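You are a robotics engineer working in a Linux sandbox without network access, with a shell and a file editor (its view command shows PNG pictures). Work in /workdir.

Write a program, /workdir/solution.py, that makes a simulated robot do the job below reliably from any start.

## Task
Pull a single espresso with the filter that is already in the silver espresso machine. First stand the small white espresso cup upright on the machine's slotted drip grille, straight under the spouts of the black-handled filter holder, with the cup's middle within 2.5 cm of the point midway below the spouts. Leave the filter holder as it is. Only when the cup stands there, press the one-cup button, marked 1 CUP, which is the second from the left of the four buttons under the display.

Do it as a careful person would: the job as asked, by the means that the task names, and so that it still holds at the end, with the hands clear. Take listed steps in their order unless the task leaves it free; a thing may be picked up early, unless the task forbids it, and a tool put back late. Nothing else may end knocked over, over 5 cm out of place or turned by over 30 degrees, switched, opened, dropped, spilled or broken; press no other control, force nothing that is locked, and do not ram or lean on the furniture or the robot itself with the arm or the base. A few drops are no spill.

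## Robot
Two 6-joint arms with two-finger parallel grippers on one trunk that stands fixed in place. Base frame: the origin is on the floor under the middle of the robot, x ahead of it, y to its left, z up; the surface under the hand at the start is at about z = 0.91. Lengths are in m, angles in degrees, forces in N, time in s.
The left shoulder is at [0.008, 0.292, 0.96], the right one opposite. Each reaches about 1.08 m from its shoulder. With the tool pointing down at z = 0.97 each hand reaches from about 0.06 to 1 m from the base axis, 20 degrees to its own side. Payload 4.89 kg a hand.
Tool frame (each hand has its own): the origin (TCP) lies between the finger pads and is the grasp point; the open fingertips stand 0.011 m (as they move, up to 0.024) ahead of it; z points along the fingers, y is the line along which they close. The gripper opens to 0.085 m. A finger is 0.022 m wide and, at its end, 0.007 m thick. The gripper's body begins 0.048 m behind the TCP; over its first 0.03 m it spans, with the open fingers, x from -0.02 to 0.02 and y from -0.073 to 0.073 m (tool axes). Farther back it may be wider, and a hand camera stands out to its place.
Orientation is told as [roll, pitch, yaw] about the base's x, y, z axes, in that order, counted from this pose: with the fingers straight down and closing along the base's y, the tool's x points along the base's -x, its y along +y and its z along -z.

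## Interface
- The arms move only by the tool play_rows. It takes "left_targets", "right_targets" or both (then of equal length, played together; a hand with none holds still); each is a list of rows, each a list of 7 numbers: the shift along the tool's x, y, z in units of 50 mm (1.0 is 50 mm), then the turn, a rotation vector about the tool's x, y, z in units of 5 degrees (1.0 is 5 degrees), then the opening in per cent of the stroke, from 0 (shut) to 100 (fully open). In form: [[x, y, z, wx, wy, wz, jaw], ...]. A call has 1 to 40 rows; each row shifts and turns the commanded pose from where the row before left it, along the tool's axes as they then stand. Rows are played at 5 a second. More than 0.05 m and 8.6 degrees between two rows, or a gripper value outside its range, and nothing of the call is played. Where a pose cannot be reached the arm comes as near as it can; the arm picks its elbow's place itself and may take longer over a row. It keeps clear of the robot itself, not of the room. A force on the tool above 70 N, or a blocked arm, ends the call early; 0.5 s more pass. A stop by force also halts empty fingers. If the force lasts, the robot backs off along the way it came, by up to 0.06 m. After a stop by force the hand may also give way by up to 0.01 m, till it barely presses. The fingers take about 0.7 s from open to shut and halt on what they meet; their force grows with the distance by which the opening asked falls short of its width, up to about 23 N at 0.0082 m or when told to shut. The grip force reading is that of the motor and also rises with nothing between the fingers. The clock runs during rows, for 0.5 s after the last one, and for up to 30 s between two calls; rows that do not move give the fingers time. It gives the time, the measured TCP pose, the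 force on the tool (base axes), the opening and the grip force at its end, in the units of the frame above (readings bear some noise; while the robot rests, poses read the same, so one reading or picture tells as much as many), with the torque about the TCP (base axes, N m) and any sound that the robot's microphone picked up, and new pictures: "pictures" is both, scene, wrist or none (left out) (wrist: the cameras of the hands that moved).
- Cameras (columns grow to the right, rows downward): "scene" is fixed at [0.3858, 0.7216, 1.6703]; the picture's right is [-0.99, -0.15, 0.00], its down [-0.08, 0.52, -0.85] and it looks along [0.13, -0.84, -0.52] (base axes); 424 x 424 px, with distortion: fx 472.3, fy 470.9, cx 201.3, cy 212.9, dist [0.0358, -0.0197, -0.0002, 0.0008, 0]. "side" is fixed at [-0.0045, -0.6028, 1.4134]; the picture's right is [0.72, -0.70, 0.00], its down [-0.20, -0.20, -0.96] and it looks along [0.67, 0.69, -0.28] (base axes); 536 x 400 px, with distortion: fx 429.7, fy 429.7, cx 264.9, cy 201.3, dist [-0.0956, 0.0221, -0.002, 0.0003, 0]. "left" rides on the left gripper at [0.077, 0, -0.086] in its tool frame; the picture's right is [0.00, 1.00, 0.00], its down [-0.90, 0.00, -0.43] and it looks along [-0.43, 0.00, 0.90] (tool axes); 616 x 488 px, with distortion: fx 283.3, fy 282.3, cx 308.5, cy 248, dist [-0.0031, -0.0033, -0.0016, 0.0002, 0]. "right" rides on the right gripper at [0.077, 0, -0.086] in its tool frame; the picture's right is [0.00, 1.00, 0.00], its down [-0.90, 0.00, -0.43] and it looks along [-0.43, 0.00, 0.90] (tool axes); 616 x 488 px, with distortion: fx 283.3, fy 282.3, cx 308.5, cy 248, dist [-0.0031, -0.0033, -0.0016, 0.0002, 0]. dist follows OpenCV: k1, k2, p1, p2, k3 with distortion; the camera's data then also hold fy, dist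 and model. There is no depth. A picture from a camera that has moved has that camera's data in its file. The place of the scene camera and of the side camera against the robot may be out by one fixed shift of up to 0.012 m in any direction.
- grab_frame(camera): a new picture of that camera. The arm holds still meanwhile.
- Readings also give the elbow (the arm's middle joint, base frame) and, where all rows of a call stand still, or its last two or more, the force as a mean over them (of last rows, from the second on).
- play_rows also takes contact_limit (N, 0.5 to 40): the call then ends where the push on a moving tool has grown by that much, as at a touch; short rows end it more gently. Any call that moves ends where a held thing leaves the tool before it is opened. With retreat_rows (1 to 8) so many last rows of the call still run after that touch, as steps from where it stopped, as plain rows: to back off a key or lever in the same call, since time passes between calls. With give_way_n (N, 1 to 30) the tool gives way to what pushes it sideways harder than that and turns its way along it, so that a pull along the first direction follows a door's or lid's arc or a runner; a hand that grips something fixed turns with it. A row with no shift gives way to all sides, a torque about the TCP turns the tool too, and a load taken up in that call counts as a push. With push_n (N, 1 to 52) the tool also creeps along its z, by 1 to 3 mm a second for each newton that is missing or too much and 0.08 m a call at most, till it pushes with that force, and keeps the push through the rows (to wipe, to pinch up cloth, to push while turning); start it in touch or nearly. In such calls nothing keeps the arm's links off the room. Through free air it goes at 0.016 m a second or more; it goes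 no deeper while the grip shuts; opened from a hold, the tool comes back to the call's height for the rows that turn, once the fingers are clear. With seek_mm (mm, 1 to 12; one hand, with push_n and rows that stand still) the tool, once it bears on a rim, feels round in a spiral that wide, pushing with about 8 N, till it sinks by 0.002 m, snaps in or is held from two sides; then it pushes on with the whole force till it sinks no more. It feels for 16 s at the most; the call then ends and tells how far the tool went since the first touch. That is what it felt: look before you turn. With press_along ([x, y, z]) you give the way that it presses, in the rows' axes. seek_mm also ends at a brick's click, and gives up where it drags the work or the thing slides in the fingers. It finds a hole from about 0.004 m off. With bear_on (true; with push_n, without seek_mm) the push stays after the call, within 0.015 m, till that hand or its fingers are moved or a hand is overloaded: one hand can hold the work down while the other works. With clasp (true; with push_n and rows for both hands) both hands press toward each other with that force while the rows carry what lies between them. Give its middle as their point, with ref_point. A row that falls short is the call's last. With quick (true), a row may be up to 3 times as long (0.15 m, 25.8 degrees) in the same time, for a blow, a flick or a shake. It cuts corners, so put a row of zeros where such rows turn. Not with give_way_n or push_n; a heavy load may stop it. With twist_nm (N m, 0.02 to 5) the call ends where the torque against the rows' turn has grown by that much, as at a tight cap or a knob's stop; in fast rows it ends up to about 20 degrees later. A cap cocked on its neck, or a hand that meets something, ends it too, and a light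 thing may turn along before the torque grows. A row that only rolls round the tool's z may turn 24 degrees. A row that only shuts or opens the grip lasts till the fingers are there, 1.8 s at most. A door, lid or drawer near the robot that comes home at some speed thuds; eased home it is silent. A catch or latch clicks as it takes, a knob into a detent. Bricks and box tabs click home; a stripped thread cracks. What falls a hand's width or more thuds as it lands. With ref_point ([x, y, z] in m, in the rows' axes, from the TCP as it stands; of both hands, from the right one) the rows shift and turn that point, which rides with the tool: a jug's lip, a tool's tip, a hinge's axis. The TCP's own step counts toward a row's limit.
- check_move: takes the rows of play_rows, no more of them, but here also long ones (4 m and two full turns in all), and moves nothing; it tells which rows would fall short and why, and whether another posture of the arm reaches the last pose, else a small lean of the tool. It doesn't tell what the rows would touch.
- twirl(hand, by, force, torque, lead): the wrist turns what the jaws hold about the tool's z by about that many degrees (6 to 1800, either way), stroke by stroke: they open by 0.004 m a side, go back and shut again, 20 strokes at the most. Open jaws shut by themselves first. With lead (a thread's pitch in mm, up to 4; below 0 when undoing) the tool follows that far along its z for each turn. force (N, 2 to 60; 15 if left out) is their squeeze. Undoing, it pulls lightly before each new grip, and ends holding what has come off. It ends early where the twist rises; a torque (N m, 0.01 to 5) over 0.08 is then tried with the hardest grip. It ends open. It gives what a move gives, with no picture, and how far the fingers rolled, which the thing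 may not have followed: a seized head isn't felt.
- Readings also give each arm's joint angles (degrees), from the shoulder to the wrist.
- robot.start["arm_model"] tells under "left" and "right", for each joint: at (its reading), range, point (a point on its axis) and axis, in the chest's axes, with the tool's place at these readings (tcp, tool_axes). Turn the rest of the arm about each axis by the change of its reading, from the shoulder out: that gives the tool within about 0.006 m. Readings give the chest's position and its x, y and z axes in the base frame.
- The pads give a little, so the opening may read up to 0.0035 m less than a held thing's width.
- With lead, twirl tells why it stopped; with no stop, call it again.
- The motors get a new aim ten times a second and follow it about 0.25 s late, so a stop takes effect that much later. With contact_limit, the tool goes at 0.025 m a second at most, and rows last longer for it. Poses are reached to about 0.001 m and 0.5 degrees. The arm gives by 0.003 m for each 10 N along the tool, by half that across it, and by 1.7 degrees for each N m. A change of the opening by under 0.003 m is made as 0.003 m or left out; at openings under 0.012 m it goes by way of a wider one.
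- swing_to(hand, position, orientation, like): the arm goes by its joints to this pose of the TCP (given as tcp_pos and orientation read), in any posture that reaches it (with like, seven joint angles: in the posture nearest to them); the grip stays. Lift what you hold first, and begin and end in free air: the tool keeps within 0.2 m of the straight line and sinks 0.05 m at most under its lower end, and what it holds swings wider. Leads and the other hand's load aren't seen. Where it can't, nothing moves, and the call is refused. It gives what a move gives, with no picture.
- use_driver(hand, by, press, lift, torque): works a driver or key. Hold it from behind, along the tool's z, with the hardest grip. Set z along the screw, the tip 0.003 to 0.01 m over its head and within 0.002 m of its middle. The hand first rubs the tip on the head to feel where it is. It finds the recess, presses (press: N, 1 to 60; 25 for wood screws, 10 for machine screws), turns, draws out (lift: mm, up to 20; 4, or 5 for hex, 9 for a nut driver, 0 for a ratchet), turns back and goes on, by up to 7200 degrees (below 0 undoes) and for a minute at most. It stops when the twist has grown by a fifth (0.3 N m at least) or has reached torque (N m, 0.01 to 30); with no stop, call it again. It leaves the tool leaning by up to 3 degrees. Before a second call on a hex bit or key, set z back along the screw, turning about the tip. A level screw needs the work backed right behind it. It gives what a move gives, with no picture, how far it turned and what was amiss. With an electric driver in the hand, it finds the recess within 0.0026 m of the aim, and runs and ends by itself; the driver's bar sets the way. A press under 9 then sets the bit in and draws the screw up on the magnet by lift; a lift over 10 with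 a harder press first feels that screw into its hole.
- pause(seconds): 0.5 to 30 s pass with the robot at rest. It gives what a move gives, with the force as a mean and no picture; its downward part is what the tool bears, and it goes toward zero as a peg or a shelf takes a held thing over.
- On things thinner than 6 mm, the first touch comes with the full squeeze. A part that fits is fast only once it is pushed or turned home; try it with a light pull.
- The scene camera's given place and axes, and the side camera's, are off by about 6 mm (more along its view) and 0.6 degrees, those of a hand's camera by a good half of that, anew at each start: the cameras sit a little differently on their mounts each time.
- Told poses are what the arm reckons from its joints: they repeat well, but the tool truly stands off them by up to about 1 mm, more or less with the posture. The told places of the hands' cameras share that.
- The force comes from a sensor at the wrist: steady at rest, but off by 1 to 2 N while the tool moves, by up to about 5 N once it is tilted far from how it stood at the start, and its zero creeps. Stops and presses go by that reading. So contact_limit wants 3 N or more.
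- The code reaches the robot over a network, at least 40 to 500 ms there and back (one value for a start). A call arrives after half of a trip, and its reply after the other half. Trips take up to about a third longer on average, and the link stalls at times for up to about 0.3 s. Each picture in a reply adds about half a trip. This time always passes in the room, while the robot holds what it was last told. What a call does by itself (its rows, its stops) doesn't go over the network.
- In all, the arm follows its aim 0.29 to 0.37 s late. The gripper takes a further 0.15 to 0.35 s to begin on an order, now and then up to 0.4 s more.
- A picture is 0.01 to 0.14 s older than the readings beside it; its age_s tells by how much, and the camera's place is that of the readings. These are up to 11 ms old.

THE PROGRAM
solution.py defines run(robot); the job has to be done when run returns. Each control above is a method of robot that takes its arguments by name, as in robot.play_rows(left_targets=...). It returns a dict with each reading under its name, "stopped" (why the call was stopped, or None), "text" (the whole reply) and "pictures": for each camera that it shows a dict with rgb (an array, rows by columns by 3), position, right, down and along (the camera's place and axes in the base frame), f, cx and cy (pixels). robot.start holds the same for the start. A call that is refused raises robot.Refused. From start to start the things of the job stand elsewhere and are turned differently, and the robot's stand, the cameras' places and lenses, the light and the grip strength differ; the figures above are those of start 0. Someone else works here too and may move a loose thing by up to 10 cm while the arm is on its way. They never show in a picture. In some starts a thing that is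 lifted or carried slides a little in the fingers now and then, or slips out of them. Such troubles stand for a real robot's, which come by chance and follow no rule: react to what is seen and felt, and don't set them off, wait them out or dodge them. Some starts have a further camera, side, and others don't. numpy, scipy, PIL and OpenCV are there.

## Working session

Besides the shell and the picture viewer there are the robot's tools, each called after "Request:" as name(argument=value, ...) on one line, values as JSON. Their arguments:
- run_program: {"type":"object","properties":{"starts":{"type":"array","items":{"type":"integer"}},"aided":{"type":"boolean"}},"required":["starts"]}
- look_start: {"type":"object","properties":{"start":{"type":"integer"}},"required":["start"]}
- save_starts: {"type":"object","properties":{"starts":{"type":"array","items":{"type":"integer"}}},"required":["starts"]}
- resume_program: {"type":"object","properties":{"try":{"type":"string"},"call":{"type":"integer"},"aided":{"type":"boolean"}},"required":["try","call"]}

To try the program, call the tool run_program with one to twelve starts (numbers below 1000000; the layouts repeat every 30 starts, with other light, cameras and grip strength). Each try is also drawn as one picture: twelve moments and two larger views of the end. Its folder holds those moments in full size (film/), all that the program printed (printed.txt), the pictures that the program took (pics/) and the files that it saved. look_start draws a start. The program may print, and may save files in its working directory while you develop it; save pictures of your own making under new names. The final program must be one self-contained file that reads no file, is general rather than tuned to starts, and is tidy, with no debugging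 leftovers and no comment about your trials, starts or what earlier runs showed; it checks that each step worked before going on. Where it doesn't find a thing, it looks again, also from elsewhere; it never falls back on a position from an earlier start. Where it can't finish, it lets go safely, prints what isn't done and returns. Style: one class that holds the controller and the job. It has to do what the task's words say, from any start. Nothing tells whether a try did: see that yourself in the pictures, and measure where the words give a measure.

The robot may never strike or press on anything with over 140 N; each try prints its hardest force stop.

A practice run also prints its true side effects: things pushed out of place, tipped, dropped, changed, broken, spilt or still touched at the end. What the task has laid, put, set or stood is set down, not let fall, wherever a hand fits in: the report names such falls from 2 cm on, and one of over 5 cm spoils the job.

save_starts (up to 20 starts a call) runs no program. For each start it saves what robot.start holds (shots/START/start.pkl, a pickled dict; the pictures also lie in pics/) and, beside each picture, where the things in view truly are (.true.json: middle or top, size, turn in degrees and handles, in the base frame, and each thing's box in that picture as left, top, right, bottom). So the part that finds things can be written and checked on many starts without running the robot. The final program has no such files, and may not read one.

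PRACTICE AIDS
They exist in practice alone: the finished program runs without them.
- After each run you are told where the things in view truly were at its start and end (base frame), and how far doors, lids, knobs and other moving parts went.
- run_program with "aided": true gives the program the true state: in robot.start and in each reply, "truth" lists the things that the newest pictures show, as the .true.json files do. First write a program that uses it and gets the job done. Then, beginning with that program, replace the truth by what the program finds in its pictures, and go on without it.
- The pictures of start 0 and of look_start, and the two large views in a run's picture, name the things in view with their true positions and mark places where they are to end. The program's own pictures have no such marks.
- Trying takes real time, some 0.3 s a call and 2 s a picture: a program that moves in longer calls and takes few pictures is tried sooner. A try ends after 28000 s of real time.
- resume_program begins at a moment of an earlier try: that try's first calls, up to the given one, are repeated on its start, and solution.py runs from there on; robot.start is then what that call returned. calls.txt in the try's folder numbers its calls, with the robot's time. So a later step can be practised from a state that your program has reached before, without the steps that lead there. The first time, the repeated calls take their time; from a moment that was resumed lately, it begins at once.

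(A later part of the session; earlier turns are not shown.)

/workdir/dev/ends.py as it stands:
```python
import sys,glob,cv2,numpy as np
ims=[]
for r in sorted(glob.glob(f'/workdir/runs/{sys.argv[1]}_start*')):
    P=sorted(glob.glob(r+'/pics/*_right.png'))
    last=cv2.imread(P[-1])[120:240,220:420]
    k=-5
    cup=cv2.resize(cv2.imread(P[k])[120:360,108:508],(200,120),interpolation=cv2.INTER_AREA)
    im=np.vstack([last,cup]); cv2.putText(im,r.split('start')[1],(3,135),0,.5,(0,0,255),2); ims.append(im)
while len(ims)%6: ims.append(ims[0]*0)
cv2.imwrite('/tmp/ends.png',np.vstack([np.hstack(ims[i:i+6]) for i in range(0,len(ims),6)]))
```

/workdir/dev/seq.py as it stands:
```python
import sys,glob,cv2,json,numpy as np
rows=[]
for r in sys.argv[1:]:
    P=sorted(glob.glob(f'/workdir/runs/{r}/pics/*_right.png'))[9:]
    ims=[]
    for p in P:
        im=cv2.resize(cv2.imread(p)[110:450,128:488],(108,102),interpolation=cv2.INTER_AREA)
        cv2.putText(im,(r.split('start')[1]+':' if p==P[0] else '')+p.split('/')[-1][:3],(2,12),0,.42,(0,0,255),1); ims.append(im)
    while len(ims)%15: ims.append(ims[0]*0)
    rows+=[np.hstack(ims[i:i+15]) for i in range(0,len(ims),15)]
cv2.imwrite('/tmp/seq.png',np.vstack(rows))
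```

```bash
cd /workdir && python dev/ends.py 023 && python dev/seq.py 023_start137 023_start139 023_start143 023_start147 023_start148
```

```text
(no output)
```

View /tmp/ends.png

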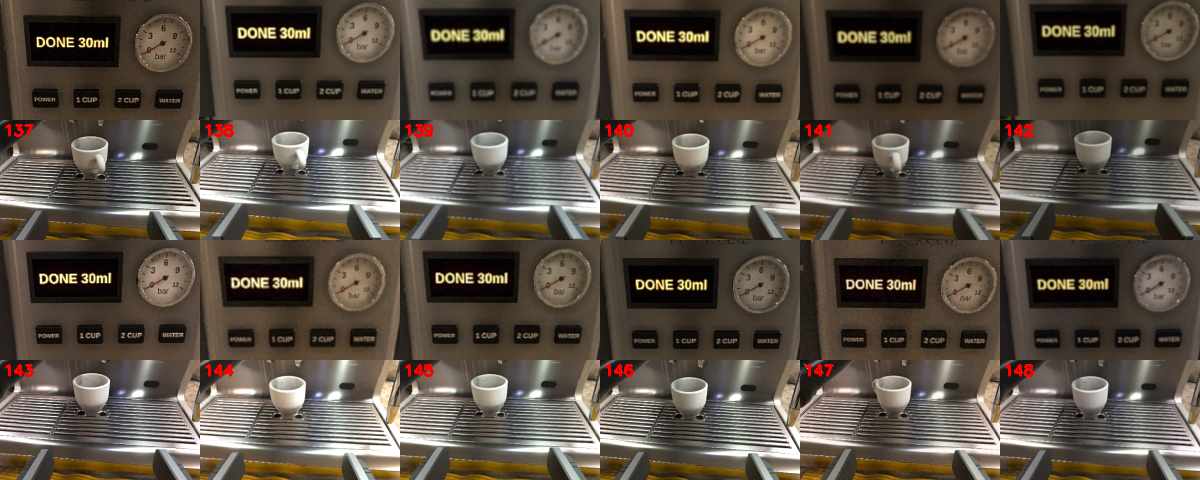

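View /tmp/seq.png

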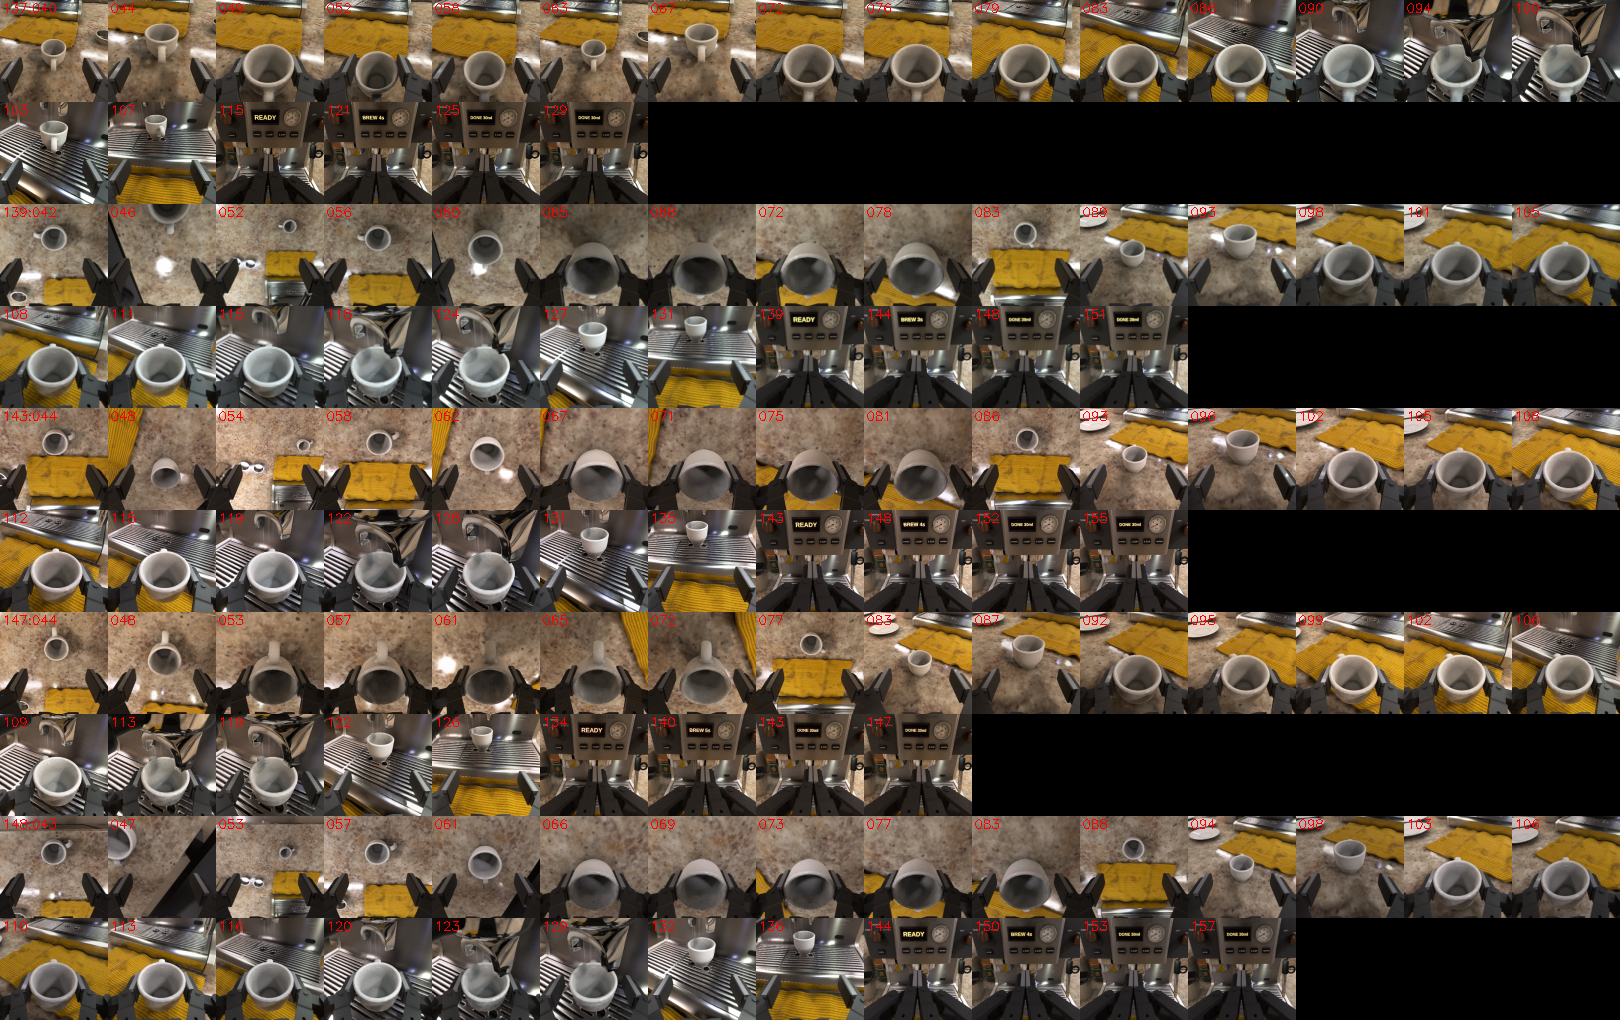

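Request:
run_program(starts=[149,150,151,152,153,154])

```text
start 149: the program ran to its end; ended at 219 s after 157 calls; force stops 0; side effects: none; picture: runs/024_start149/film.png
truly, at the start (base frame, m): espresso cup middle [0.405, -0.125, 0.938], turned 57.0 degrees; brewing spot top [0.887, 0.05, 0.961], turned -90.0 degrees; one-cup button middle [0.807, 0.067, 1.202], slid to -0.0 (shut 0.0, open 0.002)
truly, at the end (base frame, m): espresso cup middle [0.897, 0.055, 0.989], turned 27.0 degrees; brewing spot top [0.887, 0.05, 0.961], turned -90.0 degrees; one-cup button middle [0.807, 0.067, 1.202], slid to -0.0 (shut 0.0, open 0.002); power button middle [0.807, 0.101, 1.202], slid to -0.0 (shut 0.0, open 0.002); two-cup button middle [0.807, 0.033, 1.202], slid to -0.0 (shut 0.0, open 0.002); hot water button middle [0.807, -0.001, 1.202], slid to -0.0 (shut 0.0, open 0.002); pressure needle middle [0.806, 0.01, 1.247], turned to 0.0 degrees (shut 0.0, open 240.0); portafilter middle [0.826, 0.068, 1.088], turned -105.0 degrees; grind size dial middle [0.835, 0.188, 1.238], turned to 60.0 degrees (shut 0.0, open 120.0); grind button middle [0.845, 0.188, 1.185], slid to -0.0 (shut 0.0, open 0.002); steam knob middle [0.835, -0.088, 1.228], turned to 0.0 degrees (shut 0.0, open 90.0); steam wand middle [0.853, -0.099, 1.093], turned to -0.0 degrees (shut 0.0, open 38.0); yellow microfibre cloth middle [0.673, 0.025, 0.915], its own corners [[0.582, 0.179, 0.916], [0.573, -0.114, 0.925], [0.767, -0.13, 0.914], [0.774, 0.173, 0.913]], 98% lying open; drip tray middle [0.852, 0.05, 0.939], turned -90.0 degrees; drip grille middle [0.866, 0.05, 0.957], turned -90.0 degrees; hopper lid middle [0.96, 0.155, 1.38], turned -90.0 degrees
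truly, parts that move: one-cup button slides from 0 (shut) to 2 (open) mm: -0 at the start, -0 to 1.7 on the way, -0 at the end; hot water button slides from 0 (shut) to 2 (open) mm: -0 at the start, -0 to -0 on the way, -0 at the end; two-cup button slides from 0 (shut) to 2 (open) mm: -0 at the start, -0 to -0 on the way, -0 at the end; steam knob turns from 0 (shut) to 90 (open) degrees: 0 at the start, 0 to 0 on the way, 0 at the end; power button slides from 0 (shut) to 2 (open) mm: -0 at the start, -0 to -0 on the way, -0 at the end; steam wand turns from 0 (shut) to 38 (open) degrees: -0 at the start, -0 to -0 on the way, -0 at the end; grind size dial turns from 0 (shut) to 120 (open) degrees: 60 at the start, 60 to 60 on the way, 60 at the end; grind button slides from 0 (shut) to 2 (open) mm: -0 at the start, -0 to -0 on the way, -0 at the end
Done: the cup stands under the spouts and one espresso is pulled.

start 150: the program ran to its end; ended at 152 s after 105 calls; force stops 0; side effects: none; picture: runs/024_start150/film.png
truly, at the start (base frame, m): espresso cup middle [0.434, -0.04, 0.938], turned -24.0 degrees; brewing spot top [0.837, 0.05, 0.961], turned -90.0 degrees; one-cup button middle [0.757, 0.067, 1.202], slid to -0.0 (shut 0.0, open 0.002); hot water button middle [0.757, -0.001, 1.202], slid to -0.0 (shut 0.0, open 0.002); two-cup button middle [0.757, 0.033, 1.202], slid to -0.0 (shut 0.0, open 0.002); steam knob middle [0.785, -0.088, 1.228], turned to 0.0 degrees (shut 0.0, open 90.0); power button middle [0.757, 0.101, 1.202], slid to -0.0 (shut 0.0, open 0.002); grind size dial middle [0.785, 0.188, 1.238], turned to 60.0 degrees (shut 0.0, open 120.0)
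truly, at the end (base frame, m): espresso cup middle [0.848, 0.05, 0.989], turned 1.0 degrees; brewing spot top [0.837, 0.05, 0.961], turned -90.0 degrees; one-cup button middle [0.757, 0.067, 1.202], slid to -0.0 (shut 0.0, open 0.002); two-cup button middle [0.757, 0.033, 1.202], slid to -0.0 (shut 0.0, open 0.002); power button middle [0.757, 0.101, 1.202], slid to -0.0 (shut 0.0, open 0.002); hot water button middle [0.757, -0.001, 1.202], slid to -0.0 (shut 0.0, open 0.002); pressure needle middle [0.756, 0.01, 1.247], turned to 0.0 degrees (shut 0.0, open 240.0); portafilter middle [0.776, 0.068, 1.088], turned -105.0 degrees; grind size dial middle [0.785, 0.188, 1.238], turned to 60.0 degrees (shut 0.0, open 120.0); grind button middle [0.795, 0.188, 1.185], slid to -0.0 (shut 0.0, open 0.002); steam knob middle [0.785, -0.088, 1.228], turned to 0.0 degrees (shut 0.0, open 90.0); steam wand middle [0.803, -0.099, 1.093], turned to -0.0 degrees (shut 0.0, open 38.0); yellow microfibre cloth middle [0.623, 0.025, 0.915], its own corners [[0.532, 0.179, 0.916], [0.523, -0.114, 0.925], [0.717, -0.13, 0.914], [0.724, 0.173, 0.913]], 98% lying open; drip tray middle [0.802, 0.05, 0.939], turned -90.0 degrees; drip grille middle [0.816, 0.05, 0.957], turned -90.0 degrees; hopper lid middle [0.91, 0.155, 1.38], turned -90.0 degrees
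truly, parts that move: one-cup button slides from 0 (shut) to 2 (open) mm: -0 at the start, -0 to 1.6 on the way, -0 at the end; hot water button slides from 0 (shut) to 2 (open) mm: -0 at the start, -0 to -0 on the way, -0 at the end; two-cup button slides from 0 (shut) to 2 (open) mm: -0 at the start, -0 to -0 on the way, -0 at the end; steam knob turns from 0 (shut) to 90 (open) degrees: 0 at the start, 0 to 0 on the way, 0 at the end; power button slides from 0 (shut) to 2 (open) mm: -0 at the start, -0 to -0 on the way, -0 at the end; grind size dial turns from 0 (shut) to 120 (open) degrees: 60 at the start, 60 to 60 on the way, 60 at the end; steam wand turns from 0 (shut) to 38 (open) degrees: -0 at the start, -0 to -0 on the way, -0 at the end; grind button slides from 0 (shut) to 2 (open) mm: -0 at the start, -0 to -0 on the way, -0 at the end
Done: the cup stands under the spouts and one espresso is pulled.

start 151: the program ran to its end; ended at 208 s after 153 calls; force stops 0; side effects: none; picture: runs/024_start151/film.png
truly, at the start (base frame, m): espresso cup middle [0.293, -0.106, 0.938], turned -127.0 degrees; brewing spot top [0.837, 0.1, 0.961], turned -90.0 degrees; one-cup button middle [0.757, 0.117, 1.202], slid to -0.0 (shut 0.0, open 0.002); hot water button middle [0.757, 0.049, 1.202], slid to -0.0 (shut 0.0, open 0.002); steam knob middle [0.785, -0.038, 1.228], turned to 0.0 degrees (shut 0.0, open 90.0); power button middle [0.757, 0.151, 1.202], slid to -0.0 (shut 0.0, open 0.002); two-cup button middle [0.757, 0.083, 1.202], slid to -0.0 (shut 0.0, open 0.002); grind size dial middle [0.785, 0.238, 1.238], turned to 60.0 degrees (shut 0.0, open 120.0)
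truly, at the end (base frame, m): espresso cup middle [0.847, 0.106, 0.989], turned 28.0 degrees; brewing spot top [0.837, 0.1, 0.961], turned -90.0 degrees; one-cup button middle [0.757, 0.117, 1.202], slid to -0.0 (shut 0.0, open 0.002); two-cup button middle [0.757, 0.083, 1.202], slid to -0.0 (shut 0.0, open 0.002); power button middle [0.757, 0.151, 1.202], slid to -0.0 (shut 0.0, open 0.002); hot water button middle [0.757, 0.049, 1.202], slid to -0.0 (shut 0.0, open 0.002); pressure needle middle [0.756, 0.06, 1.247], turned to 0.0 degrees (shut 0.0, open 240.0); portafilter middle [0.776, 0.118, 1.088], turned -105.0 degrees; grind size dial middle [0.785, 0.238, 1.238], turned to 60.0 degrees (shut 0.0, open 120.0); grind button middle [0.795, 0.238, 1.185], slid to -0.0 (shut 0.0, open 0.002); steam knob middle [0.785, -0.038, 1.228], turned to 0.0 degrees (shut 0.0, open 90.0); steam wand middle [0.803, -0.049, 1.093], turned to -0.0 degrees (shut 0.0, open 38.0); yellow microfibre cloth middle [0.623, 0.075, 0.915], its own corners [[0.532, 0.229, 0.916], [0.523, -0.064, 0.925], [0.717, -0.08, 0.914], [0.724, 0.223, 0.913]], 98% lying open; drip tray middle [0.802, 0.1, 0.939], turned -90.0 degrees; drip grille middle [0.816, 0.1, 0.957], turned -90.0 degrees; hopper lid middle [0.91, 0.205, 1.38], turned -90.0 degrees
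truly, parts that move: one-cup button slides from 0 (shut) to 2 (open) mm: -0 at the start, -0 to 1.7 on the way, -0 at the end; hot water button slides from 0 (shut) to 2 (open) mm: -0 at the start, -0 to -0 on the way, -0 at the end; steam knob turns from 0 (shut) to 90 (open) degrees: 0 at the start, 0 to 0 on the way, 0 at the end; power button slides from 0 (shut) to 2 (open) mm: -0 at the start, -0 to -0 on the way, -0 at the end; two-cup button slides from 0 (shut) to 2 (open) mm: -0 at the start, -0 to -0 on the way, -0 at the end; grind size dial turns from 0 (shut) to 120 (open) degrees: 60 at the start, 60 to 60 on the way, 60 at the end; steam wand turns from 0 (shut) to 38 (open) degrees: -0 at the start, -0 to -0 on the way, -0 at the end; grind button slides from 0 (shut) to 2 (open) mm: -0 at the start, -0 to -0 on the way, -0 at the end
Done: the cup stands under the spouts and one espresso is pulled.

start 152: the program ran to its end; ended at 298 s after 176 calls; force stops 0; side effects: none; picture: runs/024_start152/film.png
truly, at the start (base frame, m): espresso cup middle [0.327, -0.206, 0.938], turned -112.0 degrees; brewing spot top [0.837, 0.0, 0.961], turned -90.0 degrees; one-cup button middle [0.757, 0.017, 1.202], slid to -0.0 (shut 0.0, open 0.002); power button middle [0.757, 0.051, 1.202], slid to -0.0 (shut 0.0, open 0.002); grind size dial middle [0.785, 0.138, 1.238], turned to 60.0 degrees (shut 0.0, open 120.0); two-cup button middle [0.757, -0.017, 1.202], slid to -0.0 (shut 0.0, open 0.002); hot water button middle [0.757, -0.051, 1.202], slid to -0.0 (shut 0.0, open 0.002); steam knob middle [0.785, -0.138, 1.228], turned to 0.0 degrees (shut 0.0, open 90.0); grind button middle [0.795, 0.138, 1.185], slid to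 -0.0 (shut 0.0, open 0.002)
truly, at the end (base frame, m): espresso cup middle [0.848, 0.002, 0.989], turned 2.0 degrees; brewing spot top [0.838, 0.0, 0.961], turned -90.0 degrees; one-cup button middle [0.757, 0.017, 1.202], slid to -0.0 (shut 0.0, open 0.002); power button middle [0.757, 0.051, 1.202], slid to -0.0 (shut 0.0, open 0.002); two-cup button middle [0.757, -0.017, 1.202], slid to -0.0 (shut 0.0, open 0.002); hot water button middle [0.757, -0.051, 1.202], slid to -0.0 (shut 0.0, open 0.002); pressure needle middle [0.756, -0.04, 1.247], turned to 0.0 degrees (shut 0.0, open 240.0); portafilter middle [0.776, 0.018, 1.088], turned -105.0 degrees; grind size dial middle [0.785, 0.138, 1.238], turned to 60.0 degrees (shut 0.0, open 120.0); grind button middle [0.795, 0.138, 1.185], slid to -0.0 (shut 0.0, open 0.002); steam knob middle [0.785, -0.138, 1.228], turned to 0.0 degrees (shut 0.0, open 90.0); steam wand middle [0.803, -0.149, 1.093], turned to -0.0 degrees (shut 0.0, open 38.0); yellow microfibre cloth middle [0.623, -0.025, 0.915], its own corners [[0.532, 0.129, 0.916], [0.523, -0.164, 0.925], [0.717, -0.18, 0.914], [0.724, 0.123, 0.913]], 98% lying open; drip tray middle [0.802, 0.0, 0.939], turned -90.0 degrees; drip grille middle [0.817, 0.0, 0.957], turned -90.0 degrees; hopper lid middle [0.91, 0.105, 1.38], turned -90.0 degrees
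truly, parts that move: one-cup button slides from 0 (shut) to 2 (open) mm: -0 at the start, -0 to 1.8 on the way, -0 at the end; power button slides from 0 (shut) to 2 (open) mm: -0 at the start, -0 to -0 on the way, -0 at the end; grind size dial turns from 0 (shut) to 120 (open) degrees: 60 at the start, 60 to 60 on the way, 60 at the end; two-cup button slides from 0 (shut) to 2 (open) mm: -0 at the start, -0 to -0 on the way, -0 at the end; hot water button slides from 0 (shut) to 2 (open) mm: -0 at the start, -0 to -0 on the way, -0 at the end; steam knob turns from 0 (shut) to 90 (open) degrees: 0 at the start, 0 to 0 on the way, 0 at the end; grind button slides from 0 (shut) to 2 (open) mm: -0 at the start, -0 to -0 on the way, -0 at the end; steam wand turns from 0 (shut) to 38 (open) degrees: -0 at the start, -0 to -0 on the way, -0 at the end
Done: the cup stands under the spouts and one espresso is pulled.

start 153: the program ran to its end; ended at 290 s after 179 calls; force stops 0; side effects: none; picture: runs/024_start153/film.png
truly, at the start (base frame, m): espresso cup middle [0.392, -0.09, 0.938], turned 172.0 degrees; brewing spot top [0.837, 0.0, 0.961], turned -90.0 degrees; one-cup button middle [0.757, 0.017, 1.202], slid to -0.0 (shut 0.0, open 0.002); power button middle [0.757, 0.051, 1.202], slid to -0.0 (shut 0.0, open 0.002); hot water button middle [0.757, -0.051, 1.202], slid to -0.0 (shut 0.0, open 0.002); grind size dial middle [0.785, 0.138, 1.238], turned to 60.0 degrees (shut 0.0, open 120.0); steam knob middle [0.785, -0.138, 1.228], turned to 0.0 degrees (shut 0.0, open 90.0); two-cup button middle [0.757, -0.017, 1.202], slid to -0.0 (shut 0.0, open 0.002)
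truly, at the end (base frame, m): espresso cup middle [0.847, 0.005, 0.989], turned 28.0 degrees; brewing spot top [0.837, 0.0, 0.961], turned -90.0 degrees; one-cup button middle [0.757, 0.017, 1.202], slid to -0.0 (shut 0.0, open 0.002); power button middle [0.757, 0.051, 1.202], slid to -0.0 (shut 0.0, open 0.002); two-cup button middle [0.757, -0.017, 1.202], slid to -0.0 (shut 0.0, open 0.002); hot water button middle [0.757, -0.051, 1.202], slid to -0.0 (shut 0.0, open 0.002); pressure needle middle [0.756, -0.04, 1.247], turned to 0.0 degrees (shut 0.0, open 240.0); portafilter middle [0.776, 0.018, 1.088], turned -105.0 degrees; grind size dial middle [0.785, 0.138, 1.238], turned to 60.0 degrees (shut 0.0, open 120.0); grind button middle [0.795, 0.138, 1.185], slid to -0.0 (shut 0.0, open 0.002); steam knob middle [0.785, -0.138, 1.228], turned to 0.0 degrees (shut 0.0, open 90.0); steam wand middle [0.803, -0.149, 1.093], turned to -0.0 degrees (shut 0.0, open 38.0); yellow microfibre cloth middle [0.623, -0.025, 0.915], its own corners [[0.532, 0.129, 0.916], [0.523, -0.164, 0.925], [0.717, -0.18, 0.914], [0.724, 0.123, 0.913]], 98% lying open; drip tray middle [0.802, 0.0, 0.939], turned -90.0 degrees; drip grille middle [0.816, 0.0, 0.957], turned -90.0 degrees; hopper lid middle [0.91, 0.105, 1.38], turned -90.0 degrees
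truly, parts that move: one-cup button slides from 0 (shut) to 2 (open) mm: -0 at the start, -0 to 1.6 on the way, -0 at the end; power button slides from 0 (shut) to 2 (open) mm: -0 at the start, -0 to -0 on the way, -0 at the end; hot water button slides from 0 (shut) to 2 (open) mm: -0 at the start, -0 to -0 on the way, -0 at the end; grind size dial turns from 0 (shut) to 120 (open) degrees: 60 at the start, 60 to 60 on the way, 60 at the end; steam knob turns from 0 (shut) to 90 (open) degrees: 0 at the start, 0 to 0 on the way, 0 at the end; two-cup button slides from 0 (shut) to 2 (open) mm: -0 at the start, -0 to -0 on the way, -0 at the end; steam wand turns from 0 (shut) to 38 (open) degrees: -0 at the start, -0 to -0 on the way, -0 at the end; grind button slides from 0 (shut) to 2 (open) mm: -0 at the start, -0 to -0 on the way, -0 at the end
Done: the cup stands under the spouts and one espresso is pulled.

start 154: the program ran to its end; ended at 122 s after 87 calls; force stops 0; side effects: none; picture: runs/024_start154/film.png
truly, at the start (base frame, m): espresso cup middle [0.5, -0.062, 0.938], turned 70.0 degrees; brewing spot top [0.887, 0.1, 0.961], turned -90.0 degrees; one-cup button middle [0.807, 0.117, 1.202], slid to -0.0 (shut 0.0, open 0.002)
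truly, at the end (base frame, m): espresso cup middle [0.894, 0.108, 0.989], turned 55.0 degrees; brewing spot top [0.887, 0.1, 0.961], turned -90.0 degrees; one-cup button middle [0.807, 0.117, 1.202], slid to -0.0 (shut 0.0, open 0.002); power button middle [0.807, 0.151, 1.202], slid to -0.0 (shut 0.0, open 0.002); two-cup button middle [0.807, 0.083, 1.202], slid to -0.0 (shut 0.0, open 0.002); hot water button middle [0.807, 0.049, 1.202], slid to -0.0 (shut 0.0, open 0.002); pressure needle middle [0.806, 0.06, 1.247], turned to 0.0 degrees (shut 0.0, open 240.0); portafilter middle [0.826, 0.118, 1.088], turned -105.0 degrees; grind size dial middle [0.835, 0.238, 1.238], turned to 60.0 degrees (shut 0.0, open 120.0); grind button middle [0.845, 0.238, 1.185], slid to -0.0 (shut 0.0, open 0.002); steam knob middle [0.835, -0.038, 1.228], turned to 0.0 degrees (shut 0.0, open 90.0); steam wand middle [0.853, -0.049, 1.093], turned to -0.0 degrees (shut 0.0, open 38.0); yellow microfibre cloth middle [0.673, 0.075, 0.915], its own corners [[0.582, 0.229, 0.916], [0.573, -0.063, 0.925], [0.767, -0.08, 0.914], [0.774, 0.223, 0.913]], 98% lying open; drip tray middle [0.852, 0.1, 0.939], turned -90.0 degrees; drip grille middle [0.866, 0.1, 0.957], turned -90.0 degrees; hopper lid middle [0.96, 0.205, 1.38], turned -90.0 degrees
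truly, parts that move: one-cup button slides from 0 (shut) to 2 (open) mm: -0 at the start, -0 to 1.5 on the way, -0 at the end; hot water button slides from 0 (shut) to 2 (open) mm: -0 at the start, -0 to -0 on the way, -0 at the end; steam knob turns from 0 (shut) to 90 (open) degrees: 0 at the start, 0 to 0 on the way, 0 at the end; two-cup button slides from 0 (shut) to 2 (open) mm: -0 at the start, -0 to -0 on the way, -0 at the end; steam wand turns from 0 (shut) to 38 (open) degrees: -0 at the start, -0 to -0 on the way, -0 at the end; power button slides from 0 (shut) to 2 (open) mm: -0 at the start, -0 to -0 on the way, -0 at the end; grind size dial turns from 0 (shut) to 120 (open) degrees: 60 at the start, 60 to 60 on the way, 60 at the end; grind button slides from 0 (shut) to 2 (open) mm: -0 at the start, -0 to -0 on the way, -0 at the end
Done: the cup stands under the spouts and one espresso is pulled.
```

```bash
cd /workdir && cmp solution.py dev/core.py && cmp solution.py runs/024_start154/solution.py && echo same && python dev/ends.py 024 && python dev/seq.py 024_start149 024_start150 024_start151 024_start152 024_start153
```

```text
same
```

View /tmp/ends.png

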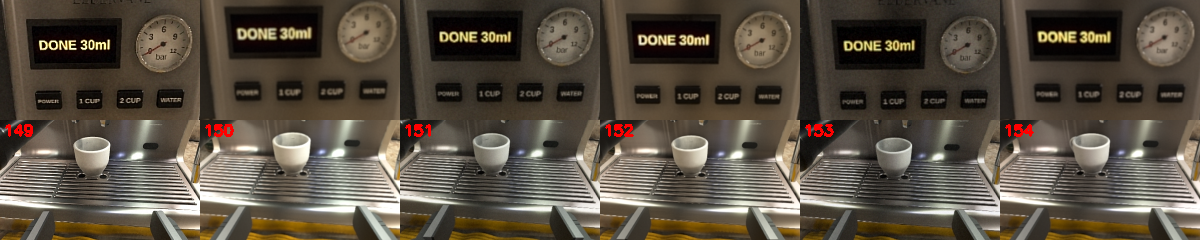

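View /tmp/seq.png

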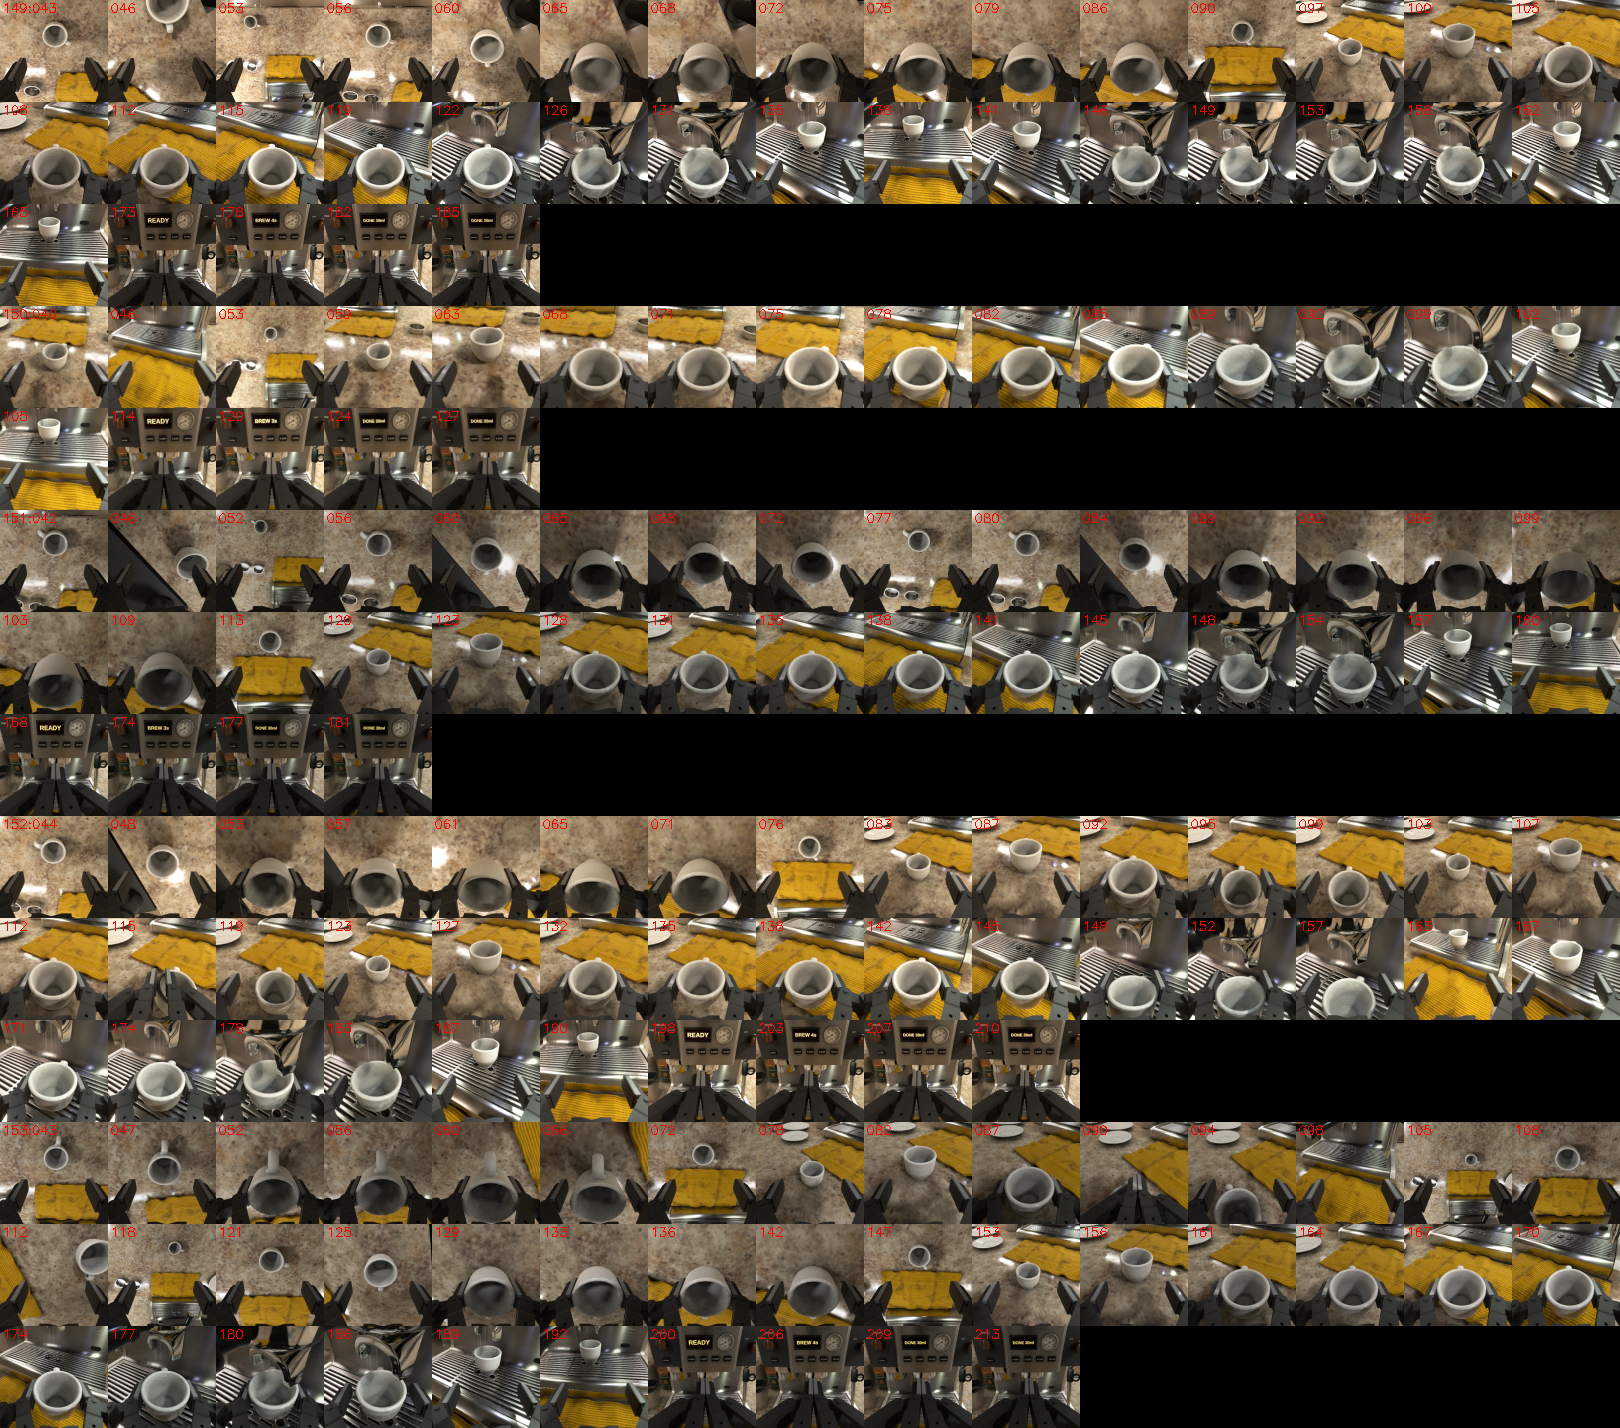

